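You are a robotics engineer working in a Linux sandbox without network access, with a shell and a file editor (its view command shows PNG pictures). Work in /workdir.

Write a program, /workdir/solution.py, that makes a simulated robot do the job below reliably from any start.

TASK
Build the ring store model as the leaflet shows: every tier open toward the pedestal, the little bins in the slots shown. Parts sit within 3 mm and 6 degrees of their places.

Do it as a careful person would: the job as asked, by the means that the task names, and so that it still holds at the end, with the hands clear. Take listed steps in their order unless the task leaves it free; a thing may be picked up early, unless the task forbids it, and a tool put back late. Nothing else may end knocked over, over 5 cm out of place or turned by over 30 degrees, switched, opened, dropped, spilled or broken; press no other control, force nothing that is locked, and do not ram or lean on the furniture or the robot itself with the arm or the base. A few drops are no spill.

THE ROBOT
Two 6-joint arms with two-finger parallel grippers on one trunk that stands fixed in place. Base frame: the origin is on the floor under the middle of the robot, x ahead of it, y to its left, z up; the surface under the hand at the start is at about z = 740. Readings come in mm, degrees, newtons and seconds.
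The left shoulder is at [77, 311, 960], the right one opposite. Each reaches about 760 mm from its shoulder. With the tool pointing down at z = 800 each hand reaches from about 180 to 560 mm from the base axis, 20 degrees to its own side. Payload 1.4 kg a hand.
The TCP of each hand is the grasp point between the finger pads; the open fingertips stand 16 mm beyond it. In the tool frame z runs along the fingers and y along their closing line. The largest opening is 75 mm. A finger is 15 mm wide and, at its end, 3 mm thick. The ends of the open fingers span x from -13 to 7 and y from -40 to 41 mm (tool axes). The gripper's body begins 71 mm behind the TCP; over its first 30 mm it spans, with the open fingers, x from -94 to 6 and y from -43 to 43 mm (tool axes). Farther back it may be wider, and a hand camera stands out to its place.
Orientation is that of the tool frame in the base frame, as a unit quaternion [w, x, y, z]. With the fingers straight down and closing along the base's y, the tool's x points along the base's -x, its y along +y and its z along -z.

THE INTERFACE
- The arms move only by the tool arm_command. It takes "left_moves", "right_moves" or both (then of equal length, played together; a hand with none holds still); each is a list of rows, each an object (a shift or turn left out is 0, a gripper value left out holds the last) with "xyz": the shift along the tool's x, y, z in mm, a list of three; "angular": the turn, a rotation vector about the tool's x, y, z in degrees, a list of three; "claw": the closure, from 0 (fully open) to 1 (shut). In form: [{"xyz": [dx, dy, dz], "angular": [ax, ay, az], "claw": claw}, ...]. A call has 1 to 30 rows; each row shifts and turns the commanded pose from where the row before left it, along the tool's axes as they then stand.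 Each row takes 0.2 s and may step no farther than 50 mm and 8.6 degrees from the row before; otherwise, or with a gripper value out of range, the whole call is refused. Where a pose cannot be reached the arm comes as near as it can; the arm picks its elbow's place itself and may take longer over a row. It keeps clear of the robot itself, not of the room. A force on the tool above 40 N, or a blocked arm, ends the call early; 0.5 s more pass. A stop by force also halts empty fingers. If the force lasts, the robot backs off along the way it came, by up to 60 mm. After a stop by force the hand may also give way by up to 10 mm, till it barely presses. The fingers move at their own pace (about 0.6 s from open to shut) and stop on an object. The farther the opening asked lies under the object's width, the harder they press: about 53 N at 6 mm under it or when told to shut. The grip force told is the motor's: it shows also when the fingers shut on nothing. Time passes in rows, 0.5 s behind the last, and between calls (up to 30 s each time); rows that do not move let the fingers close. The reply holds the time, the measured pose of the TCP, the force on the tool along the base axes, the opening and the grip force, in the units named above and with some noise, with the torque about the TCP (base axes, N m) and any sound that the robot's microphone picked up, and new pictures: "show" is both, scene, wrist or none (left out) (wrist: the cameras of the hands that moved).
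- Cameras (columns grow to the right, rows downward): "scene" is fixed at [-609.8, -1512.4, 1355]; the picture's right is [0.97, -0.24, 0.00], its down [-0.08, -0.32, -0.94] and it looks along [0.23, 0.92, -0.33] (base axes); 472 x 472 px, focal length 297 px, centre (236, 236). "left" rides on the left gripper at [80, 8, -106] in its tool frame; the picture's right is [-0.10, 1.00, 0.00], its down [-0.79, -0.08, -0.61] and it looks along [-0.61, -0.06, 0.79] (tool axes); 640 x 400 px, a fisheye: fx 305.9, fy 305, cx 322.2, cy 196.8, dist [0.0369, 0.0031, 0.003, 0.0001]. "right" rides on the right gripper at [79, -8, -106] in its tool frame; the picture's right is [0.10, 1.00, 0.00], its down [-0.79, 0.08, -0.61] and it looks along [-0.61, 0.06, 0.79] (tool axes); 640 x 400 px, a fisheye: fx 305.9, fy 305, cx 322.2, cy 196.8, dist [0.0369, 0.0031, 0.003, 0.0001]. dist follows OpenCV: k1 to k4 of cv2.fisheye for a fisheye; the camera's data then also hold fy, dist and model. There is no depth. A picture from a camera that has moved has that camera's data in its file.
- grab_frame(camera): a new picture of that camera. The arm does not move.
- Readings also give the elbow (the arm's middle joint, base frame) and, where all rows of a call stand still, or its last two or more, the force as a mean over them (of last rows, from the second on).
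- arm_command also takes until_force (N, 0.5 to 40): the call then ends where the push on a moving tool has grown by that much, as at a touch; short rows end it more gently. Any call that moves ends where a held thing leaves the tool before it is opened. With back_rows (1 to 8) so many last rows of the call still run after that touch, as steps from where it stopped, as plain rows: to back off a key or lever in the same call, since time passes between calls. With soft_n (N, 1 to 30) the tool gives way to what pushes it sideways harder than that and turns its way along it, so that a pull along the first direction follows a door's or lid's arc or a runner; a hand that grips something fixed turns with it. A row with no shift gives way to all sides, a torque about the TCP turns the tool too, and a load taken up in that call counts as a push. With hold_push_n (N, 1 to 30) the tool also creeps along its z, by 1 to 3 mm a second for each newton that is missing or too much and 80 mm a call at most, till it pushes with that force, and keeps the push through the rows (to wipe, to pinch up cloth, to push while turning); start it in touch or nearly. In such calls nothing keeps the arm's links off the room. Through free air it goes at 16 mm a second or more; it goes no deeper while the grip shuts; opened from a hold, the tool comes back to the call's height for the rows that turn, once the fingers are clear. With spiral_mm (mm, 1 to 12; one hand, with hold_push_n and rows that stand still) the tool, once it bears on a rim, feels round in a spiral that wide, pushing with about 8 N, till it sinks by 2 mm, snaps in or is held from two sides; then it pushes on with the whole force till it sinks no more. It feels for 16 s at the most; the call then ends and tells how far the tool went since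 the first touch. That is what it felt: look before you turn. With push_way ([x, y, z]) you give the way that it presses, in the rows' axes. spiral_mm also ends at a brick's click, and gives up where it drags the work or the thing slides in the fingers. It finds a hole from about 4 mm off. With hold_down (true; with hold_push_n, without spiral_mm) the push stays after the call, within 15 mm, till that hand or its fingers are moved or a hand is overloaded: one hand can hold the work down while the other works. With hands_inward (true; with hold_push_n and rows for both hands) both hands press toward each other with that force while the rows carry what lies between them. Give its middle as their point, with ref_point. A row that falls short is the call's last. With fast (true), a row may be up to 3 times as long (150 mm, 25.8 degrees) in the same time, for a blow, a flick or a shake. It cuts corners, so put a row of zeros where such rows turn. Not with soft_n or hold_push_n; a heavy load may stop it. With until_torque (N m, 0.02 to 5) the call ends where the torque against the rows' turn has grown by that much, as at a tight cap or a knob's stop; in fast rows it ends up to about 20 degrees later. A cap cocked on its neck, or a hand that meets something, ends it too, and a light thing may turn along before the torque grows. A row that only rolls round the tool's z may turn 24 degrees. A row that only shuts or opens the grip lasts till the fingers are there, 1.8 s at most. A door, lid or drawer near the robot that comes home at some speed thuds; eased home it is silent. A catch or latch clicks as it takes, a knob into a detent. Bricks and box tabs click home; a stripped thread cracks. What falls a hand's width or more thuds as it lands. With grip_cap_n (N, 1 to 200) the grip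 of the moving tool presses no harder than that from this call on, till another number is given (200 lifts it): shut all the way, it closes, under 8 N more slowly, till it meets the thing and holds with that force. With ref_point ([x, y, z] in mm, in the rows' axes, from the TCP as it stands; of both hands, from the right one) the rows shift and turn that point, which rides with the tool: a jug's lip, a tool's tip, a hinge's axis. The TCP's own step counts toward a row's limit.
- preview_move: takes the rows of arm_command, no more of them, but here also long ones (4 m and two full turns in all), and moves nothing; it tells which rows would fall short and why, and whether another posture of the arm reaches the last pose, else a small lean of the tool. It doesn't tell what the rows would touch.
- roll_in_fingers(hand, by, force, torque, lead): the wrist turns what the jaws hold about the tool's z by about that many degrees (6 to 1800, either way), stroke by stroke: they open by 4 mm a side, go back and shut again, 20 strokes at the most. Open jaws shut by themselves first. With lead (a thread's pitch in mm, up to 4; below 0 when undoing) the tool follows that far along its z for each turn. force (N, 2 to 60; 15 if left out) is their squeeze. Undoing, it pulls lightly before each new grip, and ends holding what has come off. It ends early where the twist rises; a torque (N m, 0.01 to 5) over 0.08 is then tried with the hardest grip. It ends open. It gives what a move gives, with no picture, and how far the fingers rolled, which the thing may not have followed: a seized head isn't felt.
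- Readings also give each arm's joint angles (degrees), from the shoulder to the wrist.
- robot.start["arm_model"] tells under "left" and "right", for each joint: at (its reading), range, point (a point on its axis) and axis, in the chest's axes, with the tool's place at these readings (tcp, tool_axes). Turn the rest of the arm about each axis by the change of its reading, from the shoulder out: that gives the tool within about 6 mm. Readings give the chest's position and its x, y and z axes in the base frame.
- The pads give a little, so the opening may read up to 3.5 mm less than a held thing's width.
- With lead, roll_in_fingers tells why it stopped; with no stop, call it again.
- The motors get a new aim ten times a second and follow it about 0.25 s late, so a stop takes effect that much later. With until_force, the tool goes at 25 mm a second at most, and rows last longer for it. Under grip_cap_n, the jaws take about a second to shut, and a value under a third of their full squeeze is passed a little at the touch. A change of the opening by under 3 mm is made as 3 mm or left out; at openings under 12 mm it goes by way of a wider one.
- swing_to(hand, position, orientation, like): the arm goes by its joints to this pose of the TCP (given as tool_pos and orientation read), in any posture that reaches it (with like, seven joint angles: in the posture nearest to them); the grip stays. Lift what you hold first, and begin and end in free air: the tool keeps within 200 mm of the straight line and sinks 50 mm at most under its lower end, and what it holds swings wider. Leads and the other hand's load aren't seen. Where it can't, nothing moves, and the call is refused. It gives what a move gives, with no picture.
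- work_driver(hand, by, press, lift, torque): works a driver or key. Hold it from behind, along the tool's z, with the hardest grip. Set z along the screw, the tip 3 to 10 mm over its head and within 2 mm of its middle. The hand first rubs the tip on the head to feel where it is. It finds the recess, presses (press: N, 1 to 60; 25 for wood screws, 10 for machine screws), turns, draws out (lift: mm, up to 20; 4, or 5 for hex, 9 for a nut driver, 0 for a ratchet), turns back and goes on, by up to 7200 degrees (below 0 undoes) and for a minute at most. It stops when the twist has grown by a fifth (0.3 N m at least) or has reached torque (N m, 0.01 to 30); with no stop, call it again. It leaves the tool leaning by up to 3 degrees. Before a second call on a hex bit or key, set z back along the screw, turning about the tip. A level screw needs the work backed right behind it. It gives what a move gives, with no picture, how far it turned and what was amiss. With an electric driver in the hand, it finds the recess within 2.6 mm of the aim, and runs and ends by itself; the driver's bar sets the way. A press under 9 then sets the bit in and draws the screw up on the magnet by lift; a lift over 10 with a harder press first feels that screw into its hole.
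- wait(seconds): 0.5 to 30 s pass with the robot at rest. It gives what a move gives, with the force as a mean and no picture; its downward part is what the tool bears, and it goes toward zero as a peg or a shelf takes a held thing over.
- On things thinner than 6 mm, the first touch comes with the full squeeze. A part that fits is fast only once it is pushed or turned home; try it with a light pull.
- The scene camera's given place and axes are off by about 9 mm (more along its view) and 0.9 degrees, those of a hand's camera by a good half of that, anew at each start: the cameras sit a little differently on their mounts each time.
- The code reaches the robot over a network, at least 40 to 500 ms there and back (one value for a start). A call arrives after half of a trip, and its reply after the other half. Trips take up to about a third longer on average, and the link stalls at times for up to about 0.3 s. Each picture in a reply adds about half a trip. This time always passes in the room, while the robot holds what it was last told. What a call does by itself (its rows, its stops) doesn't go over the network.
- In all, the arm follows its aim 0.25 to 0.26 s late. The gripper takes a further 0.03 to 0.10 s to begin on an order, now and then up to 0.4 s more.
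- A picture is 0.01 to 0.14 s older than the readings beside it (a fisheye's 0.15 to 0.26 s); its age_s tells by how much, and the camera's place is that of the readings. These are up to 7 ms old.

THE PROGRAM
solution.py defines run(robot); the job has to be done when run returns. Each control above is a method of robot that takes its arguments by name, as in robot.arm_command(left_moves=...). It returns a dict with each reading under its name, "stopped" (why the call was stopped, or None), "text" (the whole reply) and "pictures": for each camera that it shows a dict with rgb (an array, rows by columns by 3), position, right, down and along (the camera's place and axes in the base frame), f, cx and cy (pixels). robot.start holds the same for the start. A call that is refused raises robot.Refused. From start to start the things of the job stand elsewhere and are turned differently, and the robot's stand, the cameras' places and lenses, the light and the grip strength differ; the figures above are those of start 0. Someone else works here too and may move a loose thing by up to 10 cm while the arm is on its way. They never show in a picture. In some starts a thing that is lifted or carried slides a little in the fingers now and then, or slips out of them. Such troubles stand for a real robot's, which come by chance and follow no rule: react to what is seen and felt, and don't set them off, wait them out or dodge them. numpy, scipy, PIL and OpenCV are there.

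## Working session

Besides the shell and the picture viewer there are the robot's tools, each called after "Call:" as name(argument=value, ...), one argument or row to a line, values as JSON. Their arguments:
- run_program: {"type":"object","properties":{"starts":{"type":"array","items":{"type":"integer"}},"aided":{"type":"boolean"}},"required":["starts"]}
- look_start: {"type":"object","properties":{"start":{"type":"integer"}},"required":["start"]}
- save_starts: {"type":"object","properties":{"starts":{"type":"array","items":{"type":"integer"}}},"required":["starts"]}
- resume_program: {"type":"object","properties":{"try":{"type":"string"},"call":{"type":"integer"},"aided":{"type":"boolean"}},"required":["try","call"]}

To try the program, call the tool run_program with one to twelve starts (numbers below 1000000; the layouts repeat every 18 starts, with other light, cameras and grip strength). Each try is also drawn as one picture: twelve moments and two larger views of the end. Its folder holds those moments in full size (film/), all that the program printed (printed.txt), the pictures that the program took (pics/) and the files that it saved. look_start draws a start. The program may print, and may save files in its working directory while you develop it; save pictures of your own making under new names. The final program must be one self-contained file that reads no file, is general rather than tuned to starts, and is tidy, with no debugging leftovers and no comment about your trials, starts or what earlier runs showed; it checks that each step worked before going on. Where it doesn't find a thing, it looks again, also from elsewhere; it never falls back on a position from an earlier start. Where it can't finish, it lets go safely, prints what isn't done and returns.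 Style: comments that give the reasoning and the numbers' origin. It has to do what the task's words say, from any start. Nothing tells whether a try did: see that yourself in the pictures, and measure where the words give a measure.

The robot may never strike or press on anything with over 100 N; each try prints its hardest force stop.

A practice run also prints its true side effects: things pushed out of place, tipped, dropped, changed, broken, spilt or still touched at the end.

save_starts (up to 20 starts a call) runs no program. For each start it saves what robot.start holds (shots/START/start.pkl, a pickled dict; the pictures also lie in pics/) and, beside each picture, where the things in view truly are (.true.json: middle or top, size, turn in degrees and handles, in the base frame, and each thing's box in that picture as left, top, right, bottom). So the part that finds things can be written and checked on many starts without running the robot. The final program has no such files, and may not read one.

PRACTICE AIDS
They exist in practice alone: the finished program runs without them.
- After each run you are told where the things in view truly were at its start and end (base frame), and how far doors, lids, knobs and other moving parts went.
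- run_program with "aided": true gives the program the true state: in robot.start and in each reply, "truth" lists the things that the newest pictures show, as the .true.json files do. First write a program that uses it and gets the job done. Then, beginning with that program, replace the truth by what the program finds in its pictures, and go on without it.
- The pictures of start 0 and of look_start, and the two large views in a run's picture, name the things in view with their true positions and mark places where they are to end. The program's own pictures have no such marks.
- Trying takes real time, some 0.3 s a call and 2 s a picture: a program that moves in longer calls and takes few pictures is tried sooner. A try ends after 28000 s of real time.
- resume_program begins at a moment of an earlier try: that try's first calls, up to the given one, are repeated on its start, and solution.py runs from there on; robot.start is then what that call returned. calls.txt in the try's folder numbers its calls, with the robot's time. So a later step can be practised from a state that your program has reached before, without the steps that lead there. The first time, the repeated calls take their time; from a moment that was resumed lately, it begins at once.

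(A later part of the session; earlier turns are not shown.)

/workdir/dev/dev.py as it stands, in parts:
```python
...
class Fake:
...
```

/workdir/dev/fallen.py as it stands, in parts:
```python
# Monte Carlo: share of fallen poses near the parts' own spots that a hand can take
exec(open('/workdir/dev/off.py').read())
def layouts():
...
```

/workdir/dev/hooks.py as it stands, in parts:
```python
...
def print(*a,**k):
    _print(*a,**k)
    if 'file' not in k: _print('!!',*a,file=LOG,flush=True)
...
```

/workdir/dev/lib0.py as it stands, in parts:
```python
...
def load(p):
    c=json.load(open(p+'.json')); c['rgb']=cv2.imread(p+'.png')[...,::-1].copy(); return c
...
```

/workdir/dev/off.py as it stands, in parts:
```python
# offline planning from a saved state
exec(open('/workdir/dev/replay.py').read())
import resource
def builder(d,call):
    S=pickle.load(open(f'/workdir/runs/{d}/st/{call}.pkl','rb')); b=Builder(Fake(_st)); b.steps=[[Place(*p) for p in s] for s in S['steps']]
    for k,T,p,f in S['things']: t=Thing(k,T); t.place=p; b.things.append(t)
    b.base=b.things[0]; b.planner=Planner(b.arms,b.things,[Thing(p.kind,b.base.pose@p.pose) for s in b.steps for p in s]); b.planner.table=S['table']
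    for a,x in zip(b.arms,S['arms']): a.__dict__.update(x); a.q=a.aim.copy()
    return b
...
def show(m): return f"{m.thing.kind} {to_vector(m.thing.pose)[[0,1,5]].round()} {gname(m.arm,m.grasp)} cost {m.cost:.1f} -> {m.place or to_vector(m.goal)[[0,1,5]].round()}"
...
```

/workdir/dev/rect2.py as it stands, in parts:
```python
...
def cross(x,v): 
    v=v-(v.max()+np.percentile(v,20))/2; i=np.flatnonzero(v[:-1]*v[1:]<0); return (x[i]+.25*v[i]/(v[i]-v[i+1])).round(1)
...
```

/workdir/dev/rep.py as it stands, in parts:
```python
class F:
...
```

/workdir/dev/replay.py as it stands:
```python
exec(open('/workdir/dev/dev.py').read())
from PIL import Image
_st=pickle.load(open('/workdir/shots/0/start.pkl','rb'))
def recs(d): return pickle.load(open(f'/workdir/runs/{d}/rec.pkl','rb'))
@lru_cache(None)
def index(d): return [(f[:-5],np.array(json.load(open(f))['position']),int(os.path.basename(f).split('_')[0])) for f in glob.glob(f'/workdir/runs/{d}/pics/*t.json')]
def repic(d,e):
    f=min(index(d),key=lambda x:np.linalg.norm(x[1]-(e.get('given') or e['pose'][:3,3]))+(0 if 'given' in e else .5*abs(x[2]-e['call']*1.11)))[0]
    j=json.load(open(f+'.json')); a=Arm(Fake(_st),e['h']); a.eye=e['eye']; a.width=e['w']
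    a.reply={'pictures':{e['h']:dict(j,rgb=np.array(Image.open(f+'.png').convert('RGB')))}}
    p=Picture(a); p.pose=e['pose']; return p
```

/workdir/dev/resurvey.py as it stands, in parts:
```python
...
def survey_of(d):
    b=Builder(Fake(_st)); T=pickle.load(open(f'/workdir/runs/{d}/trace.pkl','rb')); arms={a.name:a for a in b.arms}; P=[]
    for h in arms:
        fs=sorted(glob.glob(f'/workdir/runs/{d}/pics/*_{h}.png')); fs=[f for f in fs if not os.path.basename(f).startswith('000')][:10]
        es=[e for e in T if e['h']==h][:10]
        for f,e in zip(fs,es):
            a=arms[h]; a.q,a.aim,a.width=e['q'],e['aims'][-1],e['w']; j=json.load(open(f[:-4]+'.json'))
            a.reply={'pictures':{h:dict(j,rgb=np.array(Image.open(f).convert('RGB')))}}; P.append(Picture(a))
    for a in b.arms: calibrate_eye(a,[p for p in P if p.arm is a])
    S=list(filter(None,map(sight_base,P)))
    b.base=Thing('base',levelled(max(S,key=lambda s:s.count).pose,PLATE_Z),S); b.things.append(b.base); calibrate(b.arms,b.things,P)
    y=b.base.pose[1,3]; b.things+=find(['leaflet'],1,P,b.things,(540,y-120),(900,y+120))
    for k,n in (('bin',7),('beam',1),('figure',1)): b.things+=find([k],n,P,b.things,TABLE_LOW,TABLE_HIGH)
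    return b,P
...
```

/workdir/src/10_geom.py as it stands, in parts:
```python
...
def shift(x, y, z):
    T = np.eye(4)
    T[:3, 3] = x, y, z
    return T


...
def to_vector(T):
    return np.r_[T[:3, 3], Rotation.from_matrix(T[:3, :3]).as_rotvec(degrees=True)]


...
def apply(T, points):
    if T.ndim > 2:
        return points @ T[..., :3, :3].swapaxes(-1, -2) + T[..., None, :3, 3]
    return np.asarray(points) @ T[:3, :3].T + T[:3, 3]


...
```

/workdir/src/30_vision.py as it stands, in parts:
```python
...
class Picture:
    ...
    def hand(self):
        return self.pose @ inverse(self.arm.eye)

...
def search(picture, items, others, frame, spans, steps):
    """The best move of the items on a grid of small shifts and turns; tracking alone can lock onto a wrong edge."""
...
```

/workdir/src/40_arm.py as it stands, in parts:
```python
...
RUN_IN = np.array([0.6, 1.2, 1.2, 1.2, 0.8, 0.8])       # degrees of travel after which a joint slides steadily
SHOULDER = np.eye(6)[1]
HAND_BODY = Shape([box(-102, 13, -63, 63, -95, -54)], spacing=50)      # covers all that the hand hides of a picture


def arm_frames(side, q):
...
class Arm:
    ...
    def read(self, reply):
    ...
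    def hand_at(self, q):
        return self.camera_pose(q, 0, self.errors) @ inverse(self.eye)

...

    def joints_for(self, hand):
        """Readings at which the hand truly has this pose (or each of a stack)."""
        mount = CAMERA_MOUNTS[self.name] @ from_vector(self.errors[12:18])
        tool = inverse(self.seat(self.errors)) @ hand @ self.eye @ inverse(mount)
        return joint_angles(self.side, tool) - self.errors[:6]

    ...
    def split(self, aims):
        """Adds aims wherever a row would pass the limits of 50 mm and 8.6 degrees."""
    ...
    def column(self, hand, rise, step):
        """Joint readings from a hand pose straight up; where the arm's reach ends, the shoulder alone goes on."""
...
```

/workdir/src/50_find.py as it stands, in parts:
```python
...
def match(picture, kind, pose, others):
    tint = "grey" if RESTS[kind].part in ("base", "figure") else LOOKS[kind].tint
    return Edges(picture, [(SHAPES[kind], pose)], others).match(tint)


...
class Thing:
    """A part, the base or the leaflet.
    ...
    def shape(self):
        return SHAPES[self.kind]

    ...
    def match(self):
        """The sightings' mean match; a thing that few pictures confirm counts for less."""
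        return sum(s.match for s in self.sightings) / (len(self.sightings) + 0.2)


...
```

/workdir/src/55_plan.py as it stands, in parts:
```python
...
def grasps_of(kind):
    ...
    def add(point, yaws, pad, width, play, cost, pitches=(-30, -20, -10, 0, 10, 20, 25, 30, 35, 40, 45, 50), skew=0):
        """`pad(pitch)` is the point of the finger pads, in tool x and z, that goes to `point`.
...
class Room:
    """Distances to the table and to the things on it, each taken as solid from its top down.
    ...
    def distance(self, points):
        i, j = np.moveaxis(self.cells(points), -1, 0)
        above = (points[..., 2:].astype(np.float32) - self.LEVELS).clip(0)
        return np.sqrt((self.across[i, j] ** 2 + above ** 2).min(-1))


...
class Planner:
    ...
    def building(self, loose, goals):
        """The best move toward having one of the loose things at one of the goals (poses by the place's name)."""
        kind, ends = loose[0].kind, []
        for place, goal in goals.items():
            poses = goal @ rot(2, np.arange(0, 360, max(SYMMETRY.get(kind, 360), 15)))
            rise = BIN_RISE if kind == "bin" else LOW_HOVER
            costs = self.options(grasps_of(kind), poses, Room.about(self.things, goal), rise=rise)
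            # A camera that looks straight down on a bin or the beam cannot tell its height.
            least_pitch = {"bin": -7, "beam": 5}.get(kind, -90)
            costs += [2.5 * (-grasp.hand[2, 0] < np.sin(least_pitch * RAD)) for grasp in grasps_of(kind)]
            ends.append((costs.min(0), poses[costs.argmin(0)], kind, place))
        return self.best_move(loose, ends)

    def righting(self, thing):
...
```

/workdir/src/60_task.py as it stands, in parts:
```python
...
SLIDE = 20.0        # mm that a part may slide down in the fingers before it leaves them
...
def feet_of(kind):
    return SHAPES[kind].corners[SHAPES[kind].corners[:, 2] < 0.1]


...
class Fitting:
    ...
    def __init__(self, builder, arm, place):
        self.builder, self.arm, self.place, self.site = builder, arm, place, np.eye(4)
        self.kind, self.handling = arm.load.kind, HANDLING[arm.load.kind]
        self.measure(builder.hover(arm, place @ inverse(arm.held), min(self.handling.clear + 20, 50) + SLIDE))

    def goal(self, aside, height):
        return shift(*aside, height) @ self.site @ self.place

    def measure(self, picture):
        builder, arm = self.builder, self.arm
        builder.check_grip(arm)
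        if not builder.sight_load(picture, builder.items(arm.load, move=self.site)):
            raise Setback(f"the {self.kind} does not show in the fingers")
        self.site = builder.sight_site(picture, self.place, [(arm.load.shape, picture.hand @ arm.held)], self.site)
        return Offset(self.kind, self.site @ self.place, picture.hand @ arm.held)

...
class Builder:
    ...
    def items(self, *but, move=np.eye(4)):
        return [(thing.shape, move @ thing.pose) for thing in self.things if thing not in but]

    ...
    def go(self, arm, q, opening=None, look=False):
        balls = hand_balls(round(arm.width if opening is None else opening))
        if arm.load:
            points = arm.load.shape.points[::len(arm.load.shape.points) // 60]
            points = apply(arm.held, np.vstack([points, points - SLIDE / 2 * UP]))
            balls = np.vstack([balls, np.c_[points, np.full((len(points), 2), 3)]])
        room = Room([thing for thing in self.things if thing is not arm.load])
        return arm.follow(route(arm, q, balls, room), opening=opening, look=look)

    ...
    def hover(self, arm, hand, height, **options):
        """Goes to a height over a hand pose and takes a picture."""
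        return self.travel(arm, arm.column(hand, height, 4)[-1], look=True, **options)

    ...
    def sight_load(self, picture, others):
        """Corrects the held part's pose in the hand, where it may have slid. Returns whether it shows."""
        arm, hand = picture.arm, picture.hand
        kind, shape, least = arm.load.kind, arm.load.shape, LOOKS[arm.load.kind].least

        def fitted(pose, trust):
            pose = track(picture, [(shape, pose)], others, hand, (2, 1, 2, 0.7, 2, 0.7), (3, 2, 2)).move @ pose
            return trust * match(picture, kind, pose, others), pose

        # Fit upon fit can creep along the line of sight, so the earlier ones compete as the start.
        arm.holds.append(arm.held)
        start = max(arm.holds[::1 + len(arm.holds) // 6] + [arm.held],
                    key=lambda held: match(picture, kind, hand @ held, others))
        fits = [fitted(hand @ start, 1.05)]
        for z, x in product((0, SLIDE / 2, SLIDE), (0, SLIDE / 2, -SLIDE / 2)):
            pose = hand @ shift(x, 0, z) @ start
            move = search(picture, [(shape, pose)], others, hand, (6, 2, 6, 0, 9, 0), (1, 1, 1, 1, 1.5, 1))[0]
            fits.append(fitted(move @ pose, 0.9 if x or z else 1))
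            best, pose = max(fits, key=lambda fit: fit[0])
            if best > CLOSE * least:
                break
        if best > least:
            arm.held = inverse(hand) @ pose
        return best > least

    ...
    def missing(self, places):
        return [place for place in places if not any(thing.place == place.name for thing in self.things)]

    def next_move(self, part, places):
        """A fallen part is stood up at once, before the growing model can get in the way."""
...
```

View /workdir/runs/047_start72/m/540.jpg

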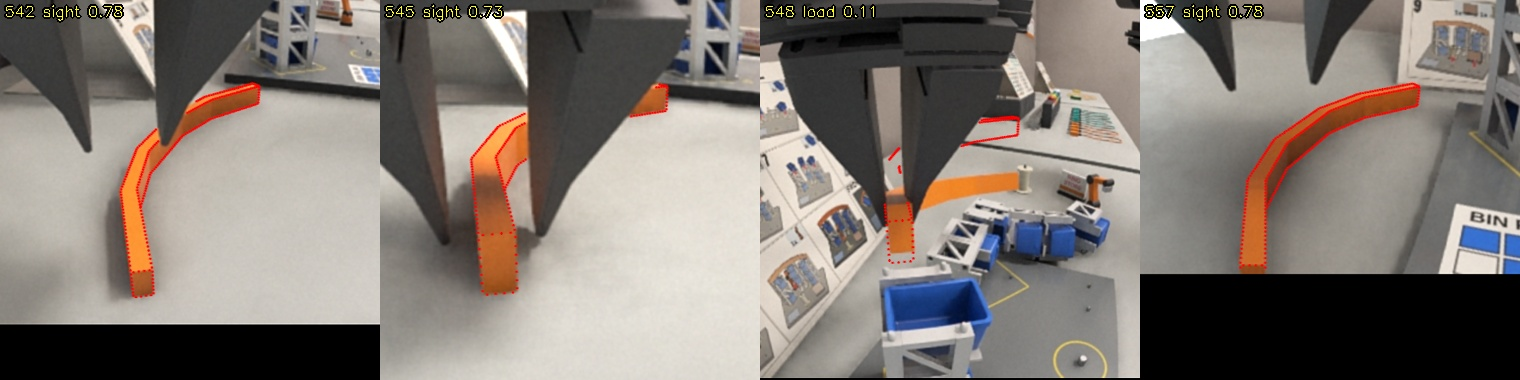

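```bash
cd /workdir && cat > /tmp/t.py <<'EOF'
import re,glob,numpy as np
rows=[]
for f in sorted(glob.glob('/workdir/runs/0[2-4]*/log.txt')):
    for b in open(f).read().split('== call ')[1:]:
        h=b.split('\n')[0]
        m=re.match(r'(\d+) real \d+ beam \[.*?\] (\w)w9y(-?\d+)p(-?\d+)(S?) cost (\S+) -> (.*)',h)
        if not m or '047_start72' in f and int(m[1])>560: continue
        y=int(m[3]); y=min(abs(y),abs(180-abs(y)))
        L=[np.array(x.split(),float) for x in re.findall(r'load \S+ \[(.*?)\]',b)]
        big=max(L,key=lambda v:abs(v[2])) if L else None
        rows.append((y,m[7].strip()[:4]=='beam',f.split('/')[-2],m[1],m[4],None if big is None else big.tolist(),re.findall(r'Setback: (.{0,40})',b)))
for y in (0,17,18,35):
    for fin in (True,False):
        R=[r for r in rows if r[0]==y and r[1]==fin]
        if R: print('angle',y,'final' if fin else 'relay',len(R),'max turn',sorted(round(abs(r[5][2]),1) for r in R if r[5])[-8:],[(r[2],r[3],r[6]) for r in R if r[6]])
EOF
python /tmp/t.py; cat > /tmp/t2.py <<'EOF'
import re,glob,numpy as np
for f in sorted(glob.glob('/workdir/runs/0[3-4]*/log.txt')):
    for b in open(f).read().split('== call ')[1:]:
        h=b.split('\n')[0]
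        for n,x in enumerate(re.findall(r'load \S+ \[(.*?)\]',b)):
            v=np.array(x.split(),float)
            if np.hypot(v[0],v[1])>5 or abs(v[2])>6: print(f.split('/')[-2],re.sub(r' real \d+| \[.*?\]| cost.*','',h),n,v)
EOF
python /tmp/t2.py | tail -50
```

```text
angle 0 final 13 max turn [0.3, 0.4, 0.5, 0.5, 0.5, 0.7, 0.7, 1.4] [('027_start5', '323', ['the beam does not go home.'])]
angle 0 relay 5 max turn [] [('038_start38', '358', ['the fingers do not get round the beam.'])]
angle 17 relay 1 max turn [] []
angle 18 final 11 max turn [0.2, 0.3, 0.4, 0.5, 0.5, 0.5, 0.7, 2.4] [('027_start8', '404', ['the beam does not go home.'])]
angle 18 relay 1 max turn [] []
angle 35 final 28 max turn [0.4, 0.5, 0.5, 0.5, 0.6, 0.7, 1.8, 2.7] [('038_start40', '330', ['the beam does not go home.']), ('047_start72', '540', ['the beam does not show in the fingers.']), ('047_start72', '557', ['the model does not show where it was.'])]
angle 35 relay 14 max turn [] []
032_start25 324 bin Lw16y-90p-15 3 [ 1.8 -1.4 -8.5]
034_start20 160 tier Rw44y-180p20 0 [-4.2 -3.4 -0.3]
034_start20 483 beam Rw9y-180p10 0 [-0.8 -6.1  0.5]
036_start30 63 tier Rw58y90p35 0 [-3.5 -3.6  0.2]
036_start30 268 tier Lw58y90p45 0 [-5.2 -3.4 -0.8]
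037_start45 445 sign Lw5y-180p50 0 [-2.9 -4.4 -2.2]
038_start38 67 tier Rw58y-90p0 0 [ 0.3 -5.3 -0.3]
038_start40 52 tier Rw58y90p35 0 [-4.7 -3.2  0.1]
038_start40 330 beam Lw9y35p40 19 [-2.9  4.1  0.1]
038_start40 539 figure Rw18y90p40 0 [-5.4 -5.8 -0.2]
038_start42 247 tier Rw58y90p25 0 [-4.8 -3.6 -0.2]
039_start41 148 tier Rw44y-180p25 0 [ 1.8  1.  -9.6]
039_start43 200 tier Rw58y90p-10 0 [-1.3 -4.9 -0.4]
039_start47 460 beam Lw9y-180p25 1 [2.7 5.5 0.5]
041_start49 230 tier Rw44y-180p-10 0 [-1.2 -5.6 -0.4]
041_start49 430 sign Rw5y-180p-10 0 [-2.9  2.9 10.3]
041_start49 430 sign Rw5y-180p-10 1 [ 3.3 -1.7 -9.7]
041_start50 219 tier Rw58y90p20 0 [-4.4 -3.3 -0.4]
041_start51 321 tier Lw58y90p30 0 [14.5 11.5 -5.1]
041_start51 321 tier Lw58y90p30 1 [-5.2  5.2  2.8]
041_start53 389 beam Lw9y0p10 0 [-0.2 -5.2 -0.7]
043_start57 460 figure Lw18y90p20 0 [-3.2 -4.5  0.1]
043_start58 115 tier Rw44y-180p20 0 [-5.6 -3.1  2.8]
043_start59 235 tier Rw44y0p20 0 [-3.7 -5.  -0.2]
043_start59 345 sign Rw60y-90p20 0 [ 2.8 -1.6 -7.3]
043_start59 345 sign Rw60y-90p20 1 [-2.2 -1.1  6.3]
043_start60 426 sign Rw60y-90p20 0 [-1.3 -5.2 -0.9]
043_start60 457 figure Rw18y90p10 0 [-2.5 -4.4 -0.3]
043_start61 443 figure Rw18y90p20 0 [-2.5 -4.8 -0. ]
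046_start64 431 pedestal Rw31y0p50 0 [-5.1 -2.2 -0.8]
046_start66 266 tier Lw58y90p45 0 [-5.9 -3.2 -0.7]
047_start70 126 tier Rw58y90p20 0 [-1.2  9.4 -0.3]
```

```bash
cd /workdir && cat dev/off.py; cat > /tmp/t.py <<'EOF'
exec(open('/workdir/dev/replay.py').read())
d='047_start72'
S=pickle.load(open(f'/workdir/runs/{d}/st/540.pkl','rb')); T=pickle.load(open(f'/workdir/runs/{d}/trace.pkl','rb'))
a=Arm(Fake(_st),'left'); a.__dict__.update(S['arms'][0])
e=[e for e in recs(d) if e['tag']=='load' and e['call']==548][0]; held=e['old']
things=[Thing(k,P) for k,P,pl,_ in S['things'] if k!='beam']; room=Room(things,cell=2)
p=repic(d,e); hand=p.hand
best=max(((match(p,'beam',hand@shift(x,0,z)@rot(1,t)@held,[]),t,x,z) for t in np.arange(-30,30,1.) for x in range(-8,9,2) for z in range(-8,9,2)))
print('best',best); _,t,x,z=best; true=shift(x,0,z)@rot(1,t)@held
tr=[t for t in T if t['call']==548][0]
pts=SHAPES['beam'].points
for q in tr['aims']:
    H=a.hand_at(q); print(H[:3,3].round(),'nominal',room.distance(apply(H@held,pts)).min().round(),'pivoted',room.distance(apply(H@true,pts)).min().round(),'lowest',apply(H@true,pts)[:,2].min().round())
EOF
python /tmp/t.py
```

```text
# offline planning from a saved state
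exec(open('/workdir/dev/replay.py').read())
import resource
def builder(d,call):
    S=pickle.load(open(f'/workdir/runs/{d}/st/{call}.pkl','rb')); b=Builder(Fake(_st)); b.steps=[[Place(*p) for p in s] for s in S['steps']]
    for k,T,p,f in S['things']: t=Thing(k,T); t.place=p; b.things.append(t)
    b.base=b.things[0]; b.planner=Planner(b.arms,b.things,[Thing(p.kind,b.base.pose@p.pose) for s in b.steps for p in s]); b.planner.table=S['table']
    for a,x in zip(b.arms,S['arms']): a.__dict__.update(x); a.q=a.aim.copy()
    return b
def gname(arm,g):
    H=g.hand; return f"{arm.name[0].upper()}w{g.width}y{wrap(yaw_of(H@rot(1,180))):.0f}p{np.arcsin(-H[2,0])/RAD:.0f}{'' if np.allclose(H,g.pick) else 'S'}"
def show(m): return f"{m.thing.kind} {to_vector(m.thing.pose)[[0,1,5]].round()} {gname(m.arm,m.grasp)} cost {m.cost:.1f} -> {m.place or to_vector(m.goal)[[0,1,5]].round()}"
def mem(): return resource.getrusage(resource.RUSAGE_SELF).ru_maxrss//1024
best (0.8744428360966234, np.float64(19.0), -2, 4)
[585. 426. 808.] nominal 48.0 pivoted 0.0 lowest 730.0
[591. 428. 833.] nominal 69.0 pivoted 11.0 lowest 751.0
[596. 429. 859.] nominal 75.0 pivoted 33.0 lowest 773.0
[600. 431. 884.] nominal 79.0 pivoted 54.0 lowest 794.0
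[603. 432. 909.] nominal 84.0 pivoted 72.0 lowest 816.0
[605. 432. 934.] nominal 90.0 pivoted 78.0 lowest 838.0
[605. 432. 934.] nominal 90.0 pivoted 78.0 lowest 838.0
[605. 432. 934.] nominal 90.0 pivoted 78.0 lowest 838.0
[608. 403. 931.] nominal 71.0 pivoted 68.0 lowest 837.0
[608. 374. 936.] nominal 61.0 pivoted 58.0 lowest 843.0
[607. 345. 940.] nominal 49.0 pivoted 41.0 lowest 849.0
[605. 315. 944.] nominal 44.0 pivoted 22.0 lowest 855.0
[601. 287. 948.] nominal 47.0 pivoted 20.0 lowest 861.0
[595. 258. 952.] nominal 50.0 pivoted 0.0 lowest 867.0
[588. 230. 956.] nominal 56.0 pivoted 5.0 lowest 873.0
[579. 202. 960.] nominal 62.0 pivoted 5.0 lowest 879.0
[569. 175. 965.] nominal 67.0 pivoted 13.0 lowest 885.0
[558. 149. 969.] nominal 73.0 pivoted 16.0 lowest 890.0
[545. 123. 973.] nominal 78.0 pivoted 20.0 lowest 896.0
[545. 123. 973.] nominal 78.0 pivoted 20.0 lowest 896.0
[546. 123. 960.] nominal 66.0 pivoted 7.0 lowest 883.0
[546. 123. 948.] nominal 53.0 pivoted 0.0 lowest 871.0
```

```bash
cd /workdir && cat > /tmp/e4.py <<'EOF'
exec(open('/workdir/dev/rep.py').read())
rep=F('src/40_arm.py')
rep('''SHOULDER = np.eye(6)[1]
''','''SHOULDER = np.eye(6)[1]
PADS = shift(-2, 0, 8)      # about the middle of where the pads touch a part
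SWING = 28.0                # degrees that a part held 30 mm or more off its middle may swing down in the fingers
''')
rep('''    def joints_for(self, hand):
''','''    def swung(self, share=1.0):
        """The held part's pose in the hand if its weight were to turn it about the pads."""
        held = inverse(PADS) @ self.held
        lever = np.cross(apply(held, self.load.shape.centre), -self.hand[2, :3])[1]
        return PADS @ rot(1, share * SWING * np.clip(lever / 30, -1, 1)) @ held

    def joints_for(self, hand):
''')
rep=F('src/55_plan.py')
rep('''            costs += [2.5 * (-grasp.hand[2, 0] < np.sin(least_pitch * RAD)) for grasp in grasps_of(kind)]
''','''            costs += [2.5 * (-grasp.hand[2, 0] < np.sin(least_pitch * RAD)) for grasp in grasps_of(kind)]
            if kind == "beam":      # held off its middle, it can swing down onto the towers
                costs += [abs(grasp.hand[0, 3]) / 50 for grasp in grasps_of(kind)]
''')
rep=F('src/60_task.py')
rep('''        self.measure(builder.hover(arm, place @ inverse(arm.held), min(self.handling.clear + 20, 50) + SLIDE))
''','''        # The first look is from so high that the part is clear even if it has slid or swung on the way.
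        droop = -apply(inverse(arm.held) @ arm.swung(), feet_of(self.kind))[:, 2].min()
        height = min(self.handling.clear + 20, 50) + max(SLIDE, droop)
        self.measure(builder.hover(arm, place @ inverse(arm.held), height))
''')
rep('''            points = arm.load.shape.points[::len(arm.load.shape.points) // 60]
            points = apply(arm.held, np.vstack([points, points - SLIDE / 2 * UP]))
''','''            holds = np.array([arm.held, arm.held @ shift(0, 0, -SLIDE / 2), arm.swung()])
            points = apply(holds, arm.load.shape.points[::len(arm.load.shape.points) // 60]).reshape(-1, 3)
''')
rep('''        for z, x in product((0, SLIDE / 2, SLIDE), (0, SLIDE / 2, -SLIDE / 2)):
            pose = hand @ shift(x, 0, z) @ start
            move = search(picture, [(shape, pose)], others, hand, (6, 2, 6, 0, 9, 0), (1, 1, 1, 1, 1.5, 1))[0]
            fits.append(fitted(move @ pose, 0.9 if x or z else 1))
''','''        slid = [shift(x, 0, z) @ start for z, x in product((0, SLIDE / 2, SLIDE), (0, SLIDE / 2, -SLIDE / 2))]
        for n, held in enumerate(slid[:1] + [arm.swung(share) for share in (0.4, 0.7, 1)] + slid[1:]):
            pose = hand @ held
            move = search(picture, [(shape, pose)], others, hand, (6, 2, 6, 0, 9, 0), (1, 1, 1, 1, 1.5, 1))[0]
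            fits.append(fitted(move @ pose, 0.9 if n else 1))
''')
EOF
python /tmp/e4.py; awk 'length>120{print FILENAME":"FNR": "length}' src/*.py; cat > /tmp/t.py <<'EOF'
exec(open('/workdir/dev/off.py').read())
import re
# 1. is the swung beam found?
d='047_start72'; b=builder(d,540); e=[e for e in recs(d) if e['tag']=='load' and e['call']==548][0]; p=repic(d,e)
a=p.arm; a.__dict__.update({k:v for k,v in b.arms[0].__dict__.items() if k in('errors','eye')}); T=pickle.load(open(f'/workdir/runs/{d}/trace.pkl','rb'))
a.q=a.aim=[t for t in T if t['call']==548][0]['q']; a.load=[t for t in b.things if t.kind=='beam'][0]; a.held=e['old']
t=time.time(); print(b.sight_load(p,b.items(a.load)),to_vector(a.held@inverse(e['old'])).round(1),match(p,'beam',p.hand@a.held,[]),time.time()-t)
# 2. plans and routes for the beam in all layouts
done=set()
for f in sorted(glob.glob('/workdir/runs/04[1367]*/log.txt')+glob.glob('/workdir/runs/039*/log.txt'))[::-1]:
    d=f.split('/')[-2]; lay=int(d.split('start')[1])%18
    calls=[int(m[1]) for m in re.finditer(r'== call (\d+) real \d+ (\w+) ',open(f).read()) if m[2]=='beam']
    if not calls or lay in done: continue
    b=builder(d,calls[-1] if 0 else calls[0]); step=[s for s in b.steps if s and s[0].kind=='beam'][0]
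    if any(b.missing(s) for s in b.steps[:6]): b=builder(d,calls[-1])
    done.add(lay); out=[]
    for _ in range(4):
        m=b.next_move('beam',step); arm=m.arm
        arm.load=m.thing; arm.held=inverse(m.grasp.hand); arm.q=arm.aim=arm.column(m.thing.pose@m.grasp.hand,25,4)[-1]; arm.width=9
        droop=-apply(inverse(arm.held)@arm.swung(),feet_of('beam'))[:,2].min()
        q=arm.column(m.goal@m.grasp.hand,34+max(20,droop) if m.place else 50,4)[-1]
        got=[]; arm.follow=lambda path,**k:got.append(path)
        try:
            b.go(arm,q); path=np.array(got[0]); path=np.vstack([np.linspace(u,v,12) for u,v in zip(path,path[1:])])
            room=Room([t for t in b.things if t.place],cell=3); H=arm.hand_at(path)
            r=f"droop {droop:.0f} clear {room.distance(apply(H@arm.swung(),SHAPES['beam'].points[::6])+[0,0,0])[apply(H@arm.swung(),SHAPES['beam'].points[::6])[...,2]>800].min():.0f} top {H[:,2,3].max():.0f}"
        except Setback as s: r=str(s)
        except ValueError: r='low'
        out.append(show(m)[5:]+' '+r); arm.load=None
        if m.place: break
        m.thing.pose=m.goal; m.thing.moves+=1
    print(lay,' | '.join(out),flush=True)
EOF
python /tmp/t.py
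```

```text
True [-2.3 -0.6  4.8 -0.2 18.5  0.5] 0.9044024024058966 0.0959620475769043
1 [640. 273. -91.] Lw9y35p35 cost 4.2 -> beam droop 79 clear 30 top 1028
0 [609. 322. -93.] Lw9y35p30 cost 4.1 -> beam droop 79 clear 33 top 1053
17 [674. 308. 167.] Lw9y145p20 cost 3.7 -> [560. 350. -75.] droop 78 clear 60 top 911 | [560. 350. -75.] Lw9y0p10 cost 0.5 -> beam droop 1 clear 41 top 972
16 [614. 183. 154.] Lw9y145p0 cost 4.3 -> [ 440.  140. -135.] droop 77 clear 60 top 912 | [ 440.  140. -135.] Rw9y-180p35 cost 1.7 -> beam droop 5 clear 36 top 944
15 [607. 320. -89.] Lw9y35p20 cost 3.6 -> beam droop 78 clear 26 top 1054
14 [ 616.  393. -113.] Lw9y145p10 cost 4.7 -> [320. 230. -90.] droop 78 clear 60 top 924 | [320. 230. -90.] Rw9y-180p35 cost 1.7 -> beam droop 5 clear 36 top 969
12 [589. 235. -94.] Lw9y18p45 cost 3.3 -> beam droop 71 clear 32 top 1043Traceback (most recent call last):
  File "/tmp/t.py", line 19, in <module>
    arm.load=m.thing; arm.held=inverse(m.grasp.hand); arm.q=arm.aim=arm.column(m.thing.pose@m.grasp.hand,25,4)[-1]; arm.width=9
                                                                    ~~~~~~~~~~^^^^^^^^^^^^^^^^^^^^^^^^^^^^^^^^
  File "/workdir/src/40_arm.py", line 219, in column
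    raise Setback(f"the {self.name} arm does not reach there")
Setback: the left arm does not reach there
```

```bash
cd /workdir && sed -i 's/arm.column(m.thing.pose@m.grasp.hand,25,4)/arm.column(m.thing.pose@m.grasp.pick,25,4)/' /tmp/t.py && python /tmp/t.py | tail -n +9; for x in "69 345" "72 307" ; do set -- $x; awk -v c="== call $2 " 'index($0,"== call ")==1{p=index($0,c)==1} p' runs/047_start$1/log.txt | sed 's/site \[[^]]*\]//; s/load [0-9.]* \[[^]]*\]//' | cut -c1-100; done
```

```text
11 [764. 262.  23.] Lw9y35p45S cost 8.2 -> [ 560.  260. -105.] droop 87 clear 60 top 1028 | [ 560.  260. -105.] Lw9y-180p25 cost 1.1 -> beam droop 3 clear 36 top 995
10 [643. 431. -89.] Lw9y145p30 cost 3.9 -> beam droop 79 clear 26 top 1003
7 [569. 274. -99.] Lw9y18p25 cost 2.4 -> beam droop 71 clear 26 top 1045
6 [593. 286. -90.] Lw9y18p30 cost 2.7 -> beam droop 71 clear 30 top 1045
5 [611. 125. 155.] Lw9y145p10 cost 3.7 -> [410.  50. 135.] droop 78 clear 60 top 914 | [410.  50. 135.] Rw9y-180p10 cost 0.9 -> beam droop 1 clear 43 top 947
4 [544. 114. -89.] Lw9y-180p0 cost 2.9 -> [ 440.   80. -135.] droop 1 clear 50 top 813 | [ 440.   80. -135.] Rw9y-180p20 cost 1.0 -> beam droop 2 clear 43 top 946
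3 [596. 280. -90.] Lw9y18p35 cost 2.9 -> beam droop 71 clear 33 top 1020
2 [599. 237.  63.] Lw9y-180p-10 cost 3.2 -> [ 380.   50. -165.] droop 3 clear 60 top 837 | [ 380.   50. -165.] Rw9y-180p10 cost 0.4 -> beam droop 1 clear 43 top 972
13 [544. 255. -95.] Lw9y0p45 cost 2.5 -> beam droop 6 clear 32 top 992
8 [554. 325. -94.] Lw9y18p25 cost 2.4 -> beam droop 71 clear 29 top 1021
== call 345 real 618 bin [ 387. -417.   46.] Rw16y-90p40 cost 0.8 -> bin 3 of the left tower 
  sight 0.83 moved [-1.7  5.2  2.7 -0.3]
  sight 0.71 moved [-0.8  2.1  0.8  0.4]
  grip 28 13.9 0.0
  355 rel [ 5.1 -3.6 75.5  0.   0.5  0.8]  0.55  f [6. 6. 2.]
  358 rel [-0.5 -2.7 46.8 -0.4 -0.2  0. ]  0.59  f [-2. -3.  1.]
  360 rel [ 0.2 -1.5 46.5 -0.6  0.4  0.4]  0.60  f [ 0. -0.  2.]
  361 rel [ 0.4 -1.9 16.4 -0.5  0.3  0.3]  0.58  f [ 1. -0.  3.]
  364 rel [ 0.3  0.5 41.2 -0.   0.2 -0. ]  0.59  f [2. 0. 3.]
  365 rel [ 0.6 -0.5 20.7 -0.5  0.3 -0. ]  0.59  f [ 0. -0.  3.]
  366 rel [ 1.1 -1.3  0.8 -0.9  0.3 -0.1]  0.57  f [ 1. -0.  4.]
  grip 1.0 0.0 0.0
  sits False [1.7 0.6 0.1] [ 1.3 -1.1  0.6  0. ] site 0.59
  sight 0.65 moved [ 1.2  3.1  0.2 -0. ]
  sight 0.36 moved [-0.  0. -0. -0.]
  sight 0.73 moved [-1.6 -0.6  0.2 -0.1]
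  sight 0.49 moved [-0.  0.  0.  0.]
  grip 28 13.3 0.1
  378 rel [-0.1 -0.6 58.5  2.   1.2  0.7]  0.59  f [9. 9. 2.]
  380 rel [ 0.3 -2.2 45.6 -0.3  0.2 -0.3]  0.57  f [ 0. -1.  3.]
  381 rel [ 0.1 -2.  16.2 -0.2  0.5 -0.7]  0.56  f [ 1. -0.  2.]
  384 rel [ 1.3  0.3 44.4 -0.3 -0.   0.5]  0.55  f [ 0. -0.  3.]
  385 rel [ 1.6  0.3 16.5 -0.3 -0.6  0.5]  0.58  f [ 0. -0.  3.]
  386 rel [ 2.4 -0.7  0.6 -0.7 -1.2  0.4]  0.57  f [1. 0. 3.]
  389 rel [-0.5  1.  43.8  0.   0.3  0.2]  0.58  f [-0. -1.  3.]
  390 rel [-0.5  2.3 14.7  0.3  0.4  0.1]  0.57  f [ 0. -1.  4.]
  393 rel [-0.3 -0.3 43.3 -0.1 -0.1 -0. ]  0.58  f [ 0. -1.  3.]
  394 rel [ 0.1 -1.  15.6 -0.  -0.3 -0.1]  0.58  f [ 1. -0.  3.]
  395 rel [ 0.5 -0.2  0.6 -0.3 -0.2 -0.2]  0.56  f [-0. -1.  2.]
  grip 1.0 0.0 0.0
  sits False [2.4 0.5 0.4] [ 0.6 -2.1  0.5 -0.4] site 0.55
  sight 0.66 moved [ 0.1  2.5  0.9 -0.1]
  sight 0.46 moved [-0.  0.  0. -0.]
  grip 28 15.1 0.0
  404 rel [-0.5  0.6 56.5  2.   1.1  0.8]  0.59  f [8. 9. 1.]
  406 rel [ 0.3 -1.8 39.9  0.1  0.1  0. ]  0.55  f [2. 1. 3.]
  407 rel [ 0.4 -2.3 19.8 -0.2  0.1  0.1]  0.56  f [ 1. -1.  2.]
  410 rel [ 0.3  0.2 44.3  0.1 -0.4 -0.2]  0.56  f [-0.  0.  3.]
  411 rel [ 0.4  0.3 18.1  0.1 -0.5 -0.4]  0.57  f [-1. -2.  3.]
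  412 rel [ 0.7 -0.5  0.9 -0.3 -0.  -0.6]  0.55  f [1. 0. 3.]
  grip 1.0 0.0 38.7
  sits True [1.3 0.8 0.1] [ 0.6 -1.1  0.7  0. ] site 0.55
== call 307 real 603 bin [ 612. -279.   45.] Rw16y-90p30 cost 1.1 -> bin 2 of the right tower 
  sight 0.86 moved [-0.4 -5.5  2.4 -0.5]
  sight 0.75 moved [0.2 1.5 0.2 0.3]
  grip 28 16.0 0.2
  315 rel [ 4.5 12.8 64.9  1.   0.2  1.3]  0.59  f [-10.  -7.  -3.]
  323 rel [ 0.8  1.1 43.  -0.   0.2  0.8]  0.59  f [ 0. -0.  2.]
  324 rel [-1.8  2.5 12.   0.4  0.8  1.1]  0.58  f [ 0. -0.  2.]
  327 rel [ 1.1 -1.  40.3 -0.   0.1  0.2]  0.59  f [-5. -4. -0.]
  328 rel [ 2.4 -1.6 20.7 -0.2  0.   0.3]  0.60  f [ 0. -1.  4.]
  332 rel [ 1.9  0.5 45.3 -0.5 -0.2  0.2]  0.60  f [ 0. -0.  2.]
  333 rel [-0.8  1.8 12.5 -0.3  0.3  0.3]  0.58  f [ 0. -1.  2.]
  336 rel [ 2.7  0.2 43.1 -0.2 -0.1  0.2]  0.59  f [-1. -1.  3.]
  337 rel [ 0.7  1.6 12.5  0.2  0.3  0.4]  0.59  f [2. 1. 1.]
  338 rel [ 1.4  1.3  2.9 -0.   0.1  0.3]  0.58  f [0. 0. 2.]
  grip 1.0 0.0 16.1
  sits False [2.4 0.3 0.2] [1.5 1.7 0.3 0.2] site 0.57
  sight 0.73 moved [-0.5 -6.  -0.  -0.2]
  sight 0.75 moved [2.2 1.3 3.4 0.1]
  grip 28 15.0 0.1
  350 rel [-1.9  5.8 57.7  0.3  1.2  0.6]  0.62  f [1. 1. 2.]
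  352 rel [-1.2 -0.6 41.8  0.2  0.3  0.4]  0.60  f [1. 1. 2.]
  353 rel [-2.  -0.1 16.1  0.3  0.6  0.5]  0.59  f [2. 0. 2.]
  356 rel [ 0.   0.3 40.   0.4  0.5  0.3]  0.60  f [ 3. -0.  1.]
  357 rel [-1.9  1.7 11.9  0.5  1.2  0.3]  0.59  f [2. 2. 2.]
  361 rel [ 1.2  1.3 39.7 -0.1  0.4  0.2]  0.58  f [-0. -1.  2.]
  362 rel [ 1.9  1.4 20.1 -0.   0.1  0.3]  0.60  f [ 1. -1.  2.]
  365 rel [ 0.3  0.7 41.2 -0.3  0.4  0.2]  0.58  f [3. 0. 2.]
  366 rel [-0.7  1.4 15.6 -0.4  0.7  0.4]  0.58  f [3. 2. 1.]
  367 rel [ 0.3  1.3  3.9 -0.7  0.2  0.4]  0.58  f [1. 0. 2.]
  grip 1.0 0.0 40.9
  sits True [1.8 0.6 0.5] [0.7 1.4 0.5 0.4] site 0.57
```

```bash
cd /workdir && ls && wc -l src/*.py && cat dev/stub.py && cat dev/hooks.py && awk 'length>120' src/*.py
```

```text
dev
pics
runs
shots
solution.py
src
start0
summ.py
   216 src/10_geom.py
   165 src/20_models.py
   185 src/30_vision.py
   271 src/40_arm.py
   307 src/50_find.py
   388 src/55_plan.py
   523 src/60_task.py
  2055 total
exec(open('/workdir/dev/hooks.py').read())
def run(robot): dev_run(robot)
# dev wrapper: logging, overlays, state saving
exec(open('/workdir/dev/dev.py').read())
LOG=open('log.txt','w'); IMS=[]; CALLS=[0]; T0=time.time()
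def log(*a): print(*a,file=LOG,flush=True)
class Counting:
    def __init__(s,r): s.r=r; s.start=r.start; s.Refused=r.Refused
    def __getattr__(s,n):
        f=getattr(s.r,n)
        def g(**k):
            CALLS[0]+=1; r=f(**k); x=[l for l in r['text'].split('\n') if not l.startswith(('left_','right_','chest','t:','left j','right j','stops so far','head pan'))]
            if x: log('    call',CALLS[0],x)
            return r
        return g
def gname(arm,g):
    H=g.hand; return f"{arm.name[0].upper()}w{g.width}y{wrap(yaw_of(H@rot(1,180))):.0f}p{np.arcsin(-H[2,0])/RAD:.0f}{'' if np.allclose(H,g.pick) else 'S'}"
def wrapm(cls,name,after=None,before=None):
    f=getattr(cls,name)
    def g(s,*a,**k):
        b=before(s,*a,**k) if before else None
        r=f(s,*a,**k)
        if after: after(s,r,b,*a,**k)
        return r
    setattr(cls,name,g)
def state(b):
    return dict(call=CALLS[0],steps=b.steps and [[tuple(p) for p in s] for s in b.steps],things=[(t.kind,t.pose,t.place,[]) for t in b.things],table=b.planner.table,
        arms=[{k:getattr(a,k) for k in('errors','eye','sag','way','aim')} for a in b.arms])
def restore(b,S):
    CALLS[0]=S['call']; b.steps=[[Place(*p) for p in s] for s in S['steps']]
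    for k,T,p,f in S['things']: t=Thing(k,T); t.place,t.failed=p,f; b.things.append(t)
    b.base=b.things[0]; b.planner=Planner(b.arms,b.things,[Thing(p.kind,b.base.pose@p.pose) for s in b.steps for p in s]); b.planner.table=S['table']
    for a,d in zip(b.arms,S['arms']): a.__dict__.update(d)
NM=[0]
def flush():
    if IMS: os.makedirs('m',exist_ok=True); mosaic(IMS[-16:],4,f'm/{NM[0]:03d}.jpg'); IMS.clear()
def pre_carry(b,m):
    flush(); NM[0]=CALLS[0]; os.makedirs('st',exist_ok=True); pickle.dump(state(b),open(f'st/{CALLS[0]}.pkl','wb'))
    log(f"== call {CALLS[0]} real {time.time()-T0:.0f} {m.thing.kind} {to_vector(m.thing.pose)[[0,1,5]].round()} {gname(m.arm,m.grasp)} cost {m.cost:.1f} -> {m.place or to_vector(m.goal)[[0,1,5]].round()} {m.kind[len(m.thing.part):]}")
wrapm(Builder,'carry',before=pre_carry)
def shot(p,groups,text,crop='1.7'): IMS.append(label(draw(p,groups,crop,380),f'{CALLS[0]} {text}'))
REC=[]
def rec(b,p,tag,**k): REC.append(dict(tag=tag,call=p.call,given=p.given,h=p.arm.name,pose=p.pose,eye=p.arm.eye,w=p.arm.width,things=[(t.kind,t.pose,t.place) for t in b.things],**k))
_pi=Picture.__init__
def pinit(p,arm): _pi(p,arm); p.call=CALLS[0]; p.given=[round(float(x),1) for x in arm.reply['pictures'][arm.name]['position']]; p.width=arm.width
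Picture.__init__=pinit
_sight=Builder.sight
def sight(b,p,t,off):
    old=t.pose; rec(b,p,'sight',i=b.things.index(t),off=off)
    try: return _sight(b,p,t,off)
    finally:
        m=match(p,t.kind,t.pose,b.items(t)); log(f'  sight {m:.2f} moved',to_vector(inverse(old)@t.pose)[[0,1,2,5]].round(1)); shot(p,[([t.item],b.items(t))],f'sight {m:.2f}','1.7' if m>.25 else '4')
Builder.sight=sight
LAST={}
def post_load(b,r,old,p,others): LAST['load']=(match(p,p.arm.load.kind,p.hand@p.arm.held,others),to_vector(p.arm.held@inverse(old))); rec(b,p,'load',i=b.things.index(p.arm.load),old=old,held=p.arm.held); r or shot(p,[([(p.arm.load.shape,p.hand@p.arm.held)],[])],f"load {LAST['load'][0]:.2f}",'2.5')
wrapm(Builder,'sight_load',post_load,lambda b,p,o:p.arm.held)
_track=track
def track(*a,**k): LAST['fit']=_track(*a,**k); return LAST['fit']
def post_site(b,site,_,p,goal,others,*x):
    built=[(t.shape,site@t.pose) for t in b.things if t.place or t is b.base]; score=Edges(p,built,others).match('grey'); a=p.arm; rec(b,p,'site',goal=goal,site=site); LAST['site']=site,score
    if a.load:
        rel=to_vector(inverse(site@goal)@others[0][1]).round(1); log(f"  {CALLS[0]} rel {rel} site {to_vector(inverse(goal)@site@goal)[:3].round(1)} {score:.2f} load {LAST['load'][0]:.2f} {LAST['load'][1][[0,2,4]].round(1)} f {a.force.round()}")
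        shot(p,[(others,built),(built,others)],f'{rel[:3]}')
wrapm(Builder,'sight_site',post_site)
wrapm(Offset,'__init__',lambda o,r,_,k,g,T:LAST.__setitem__('off',((o.aside,o.highest,o.turn),to_vector(inverse(g)@T))))
def post_sits(b,r,_,p,t,goal,site,n):
    log('  sits',r,np.array(LAST['off'][0]).round(1),LAST['off'][1][[0,1,2,5]].round(1),f"site {LAST['site'][1]:.2f}"); shot(p,[([t.item],[(Shape([box(-900,900,-900,900,-900,900)],spacing=900),t.pose)])],f'done {r}','2.2')
wrapm(Builder,'sits',post_sits)
_print=print
def print(*a,**k):
    _print(*a,**k)
    if 'file' not in k: _print('!!',*a,file=LOG,flush=True)
wrapm(Arm,'grip',lambda a,r,_,o,**k:log('  grip',o,a.width,a.reply[a.name+'_finger_force']))
_cand=candidates
def candidates(kind,count,pictures,known,area):
    t=time.time(); r=_cand(kind,count,pictures,known,area)
    if SEEK[0] and r: x=max(r,key=lambda t:t.match); log(f'   cand {kind} {to_vector(x.pose)[[0,1,2,5]].round()} {x.match:.2f} n{len(x.sightings)} {time.time()-t:.0f}s')
    return r
SEEK=[0]
def post_seek(b,t,_,part,near=None):
    SEEK[0]=0; log(f' seek {part} {CALLS[0]} ->',t and (t.kind,to_vector(t.pose)[[0,1,2,5]].round(),round(t.match,2)))
    for s in t.sightings if t else (): shot(s.picture,[([(t.shape,s.pose)],b.items(t))],f'seek {s.match:.2f}','2.5')
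wrapm(Builder,'seek',post_seek,lambda b,*a,**k:SEEK.__setitem__(0,1))
def dev_run(robot,resume=None,then=None):
    b=Builder(Counting(robot))
    try:
        if resume: restore(b,pickle.load(open(resume,'rb')))
        else:
            b.survey(); log('survey',round(time.time()-T0),[(t.kind,round(t.match,2)) for t in b.things])
        (then or Builder.build)(b)
    except Exception as e:
        import traceback; log(traceback.format_exc()); print('EXC',repr(e))
    pickle.dump(REC,open('rec.pkl','wb')); flush(); import resource; print('calls',CALLS[0],'MB',resource.getrusage(0).ru_maxrss//1024,'real',round(time.time()-T0),'missing',[p.name for s in b.steps for p in b.missing(s)][:3])
TRACE=[]
_cmd=Arm.command
def command(a,aims,opening=None,look=False,**k):
    e=dict(call=CALLS[0]+1,h=a.name,q0=a.q.copy(),aim0=a.aim.copy(),aims=np.array(aims),lag=a.sag.copy(),way=a.way.copy(),share=a.errors[6:12].copy(),load=a.load and a.load.kind,by=sys._getframe(1).f_code.co_name); TRACE.append(e)
    try: return _cmd(a,aims,opening,look,**k)
    finally: e.update(q=a.q.copy(),f=a.force.copy(),w=a.width)
Arm.command=command
_dev_run=dev_run
def dev_run(*a,**k):
    _dev_run(*a,**k); pickle.dump(TRACE,open('trace.pkl','wb'))
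```

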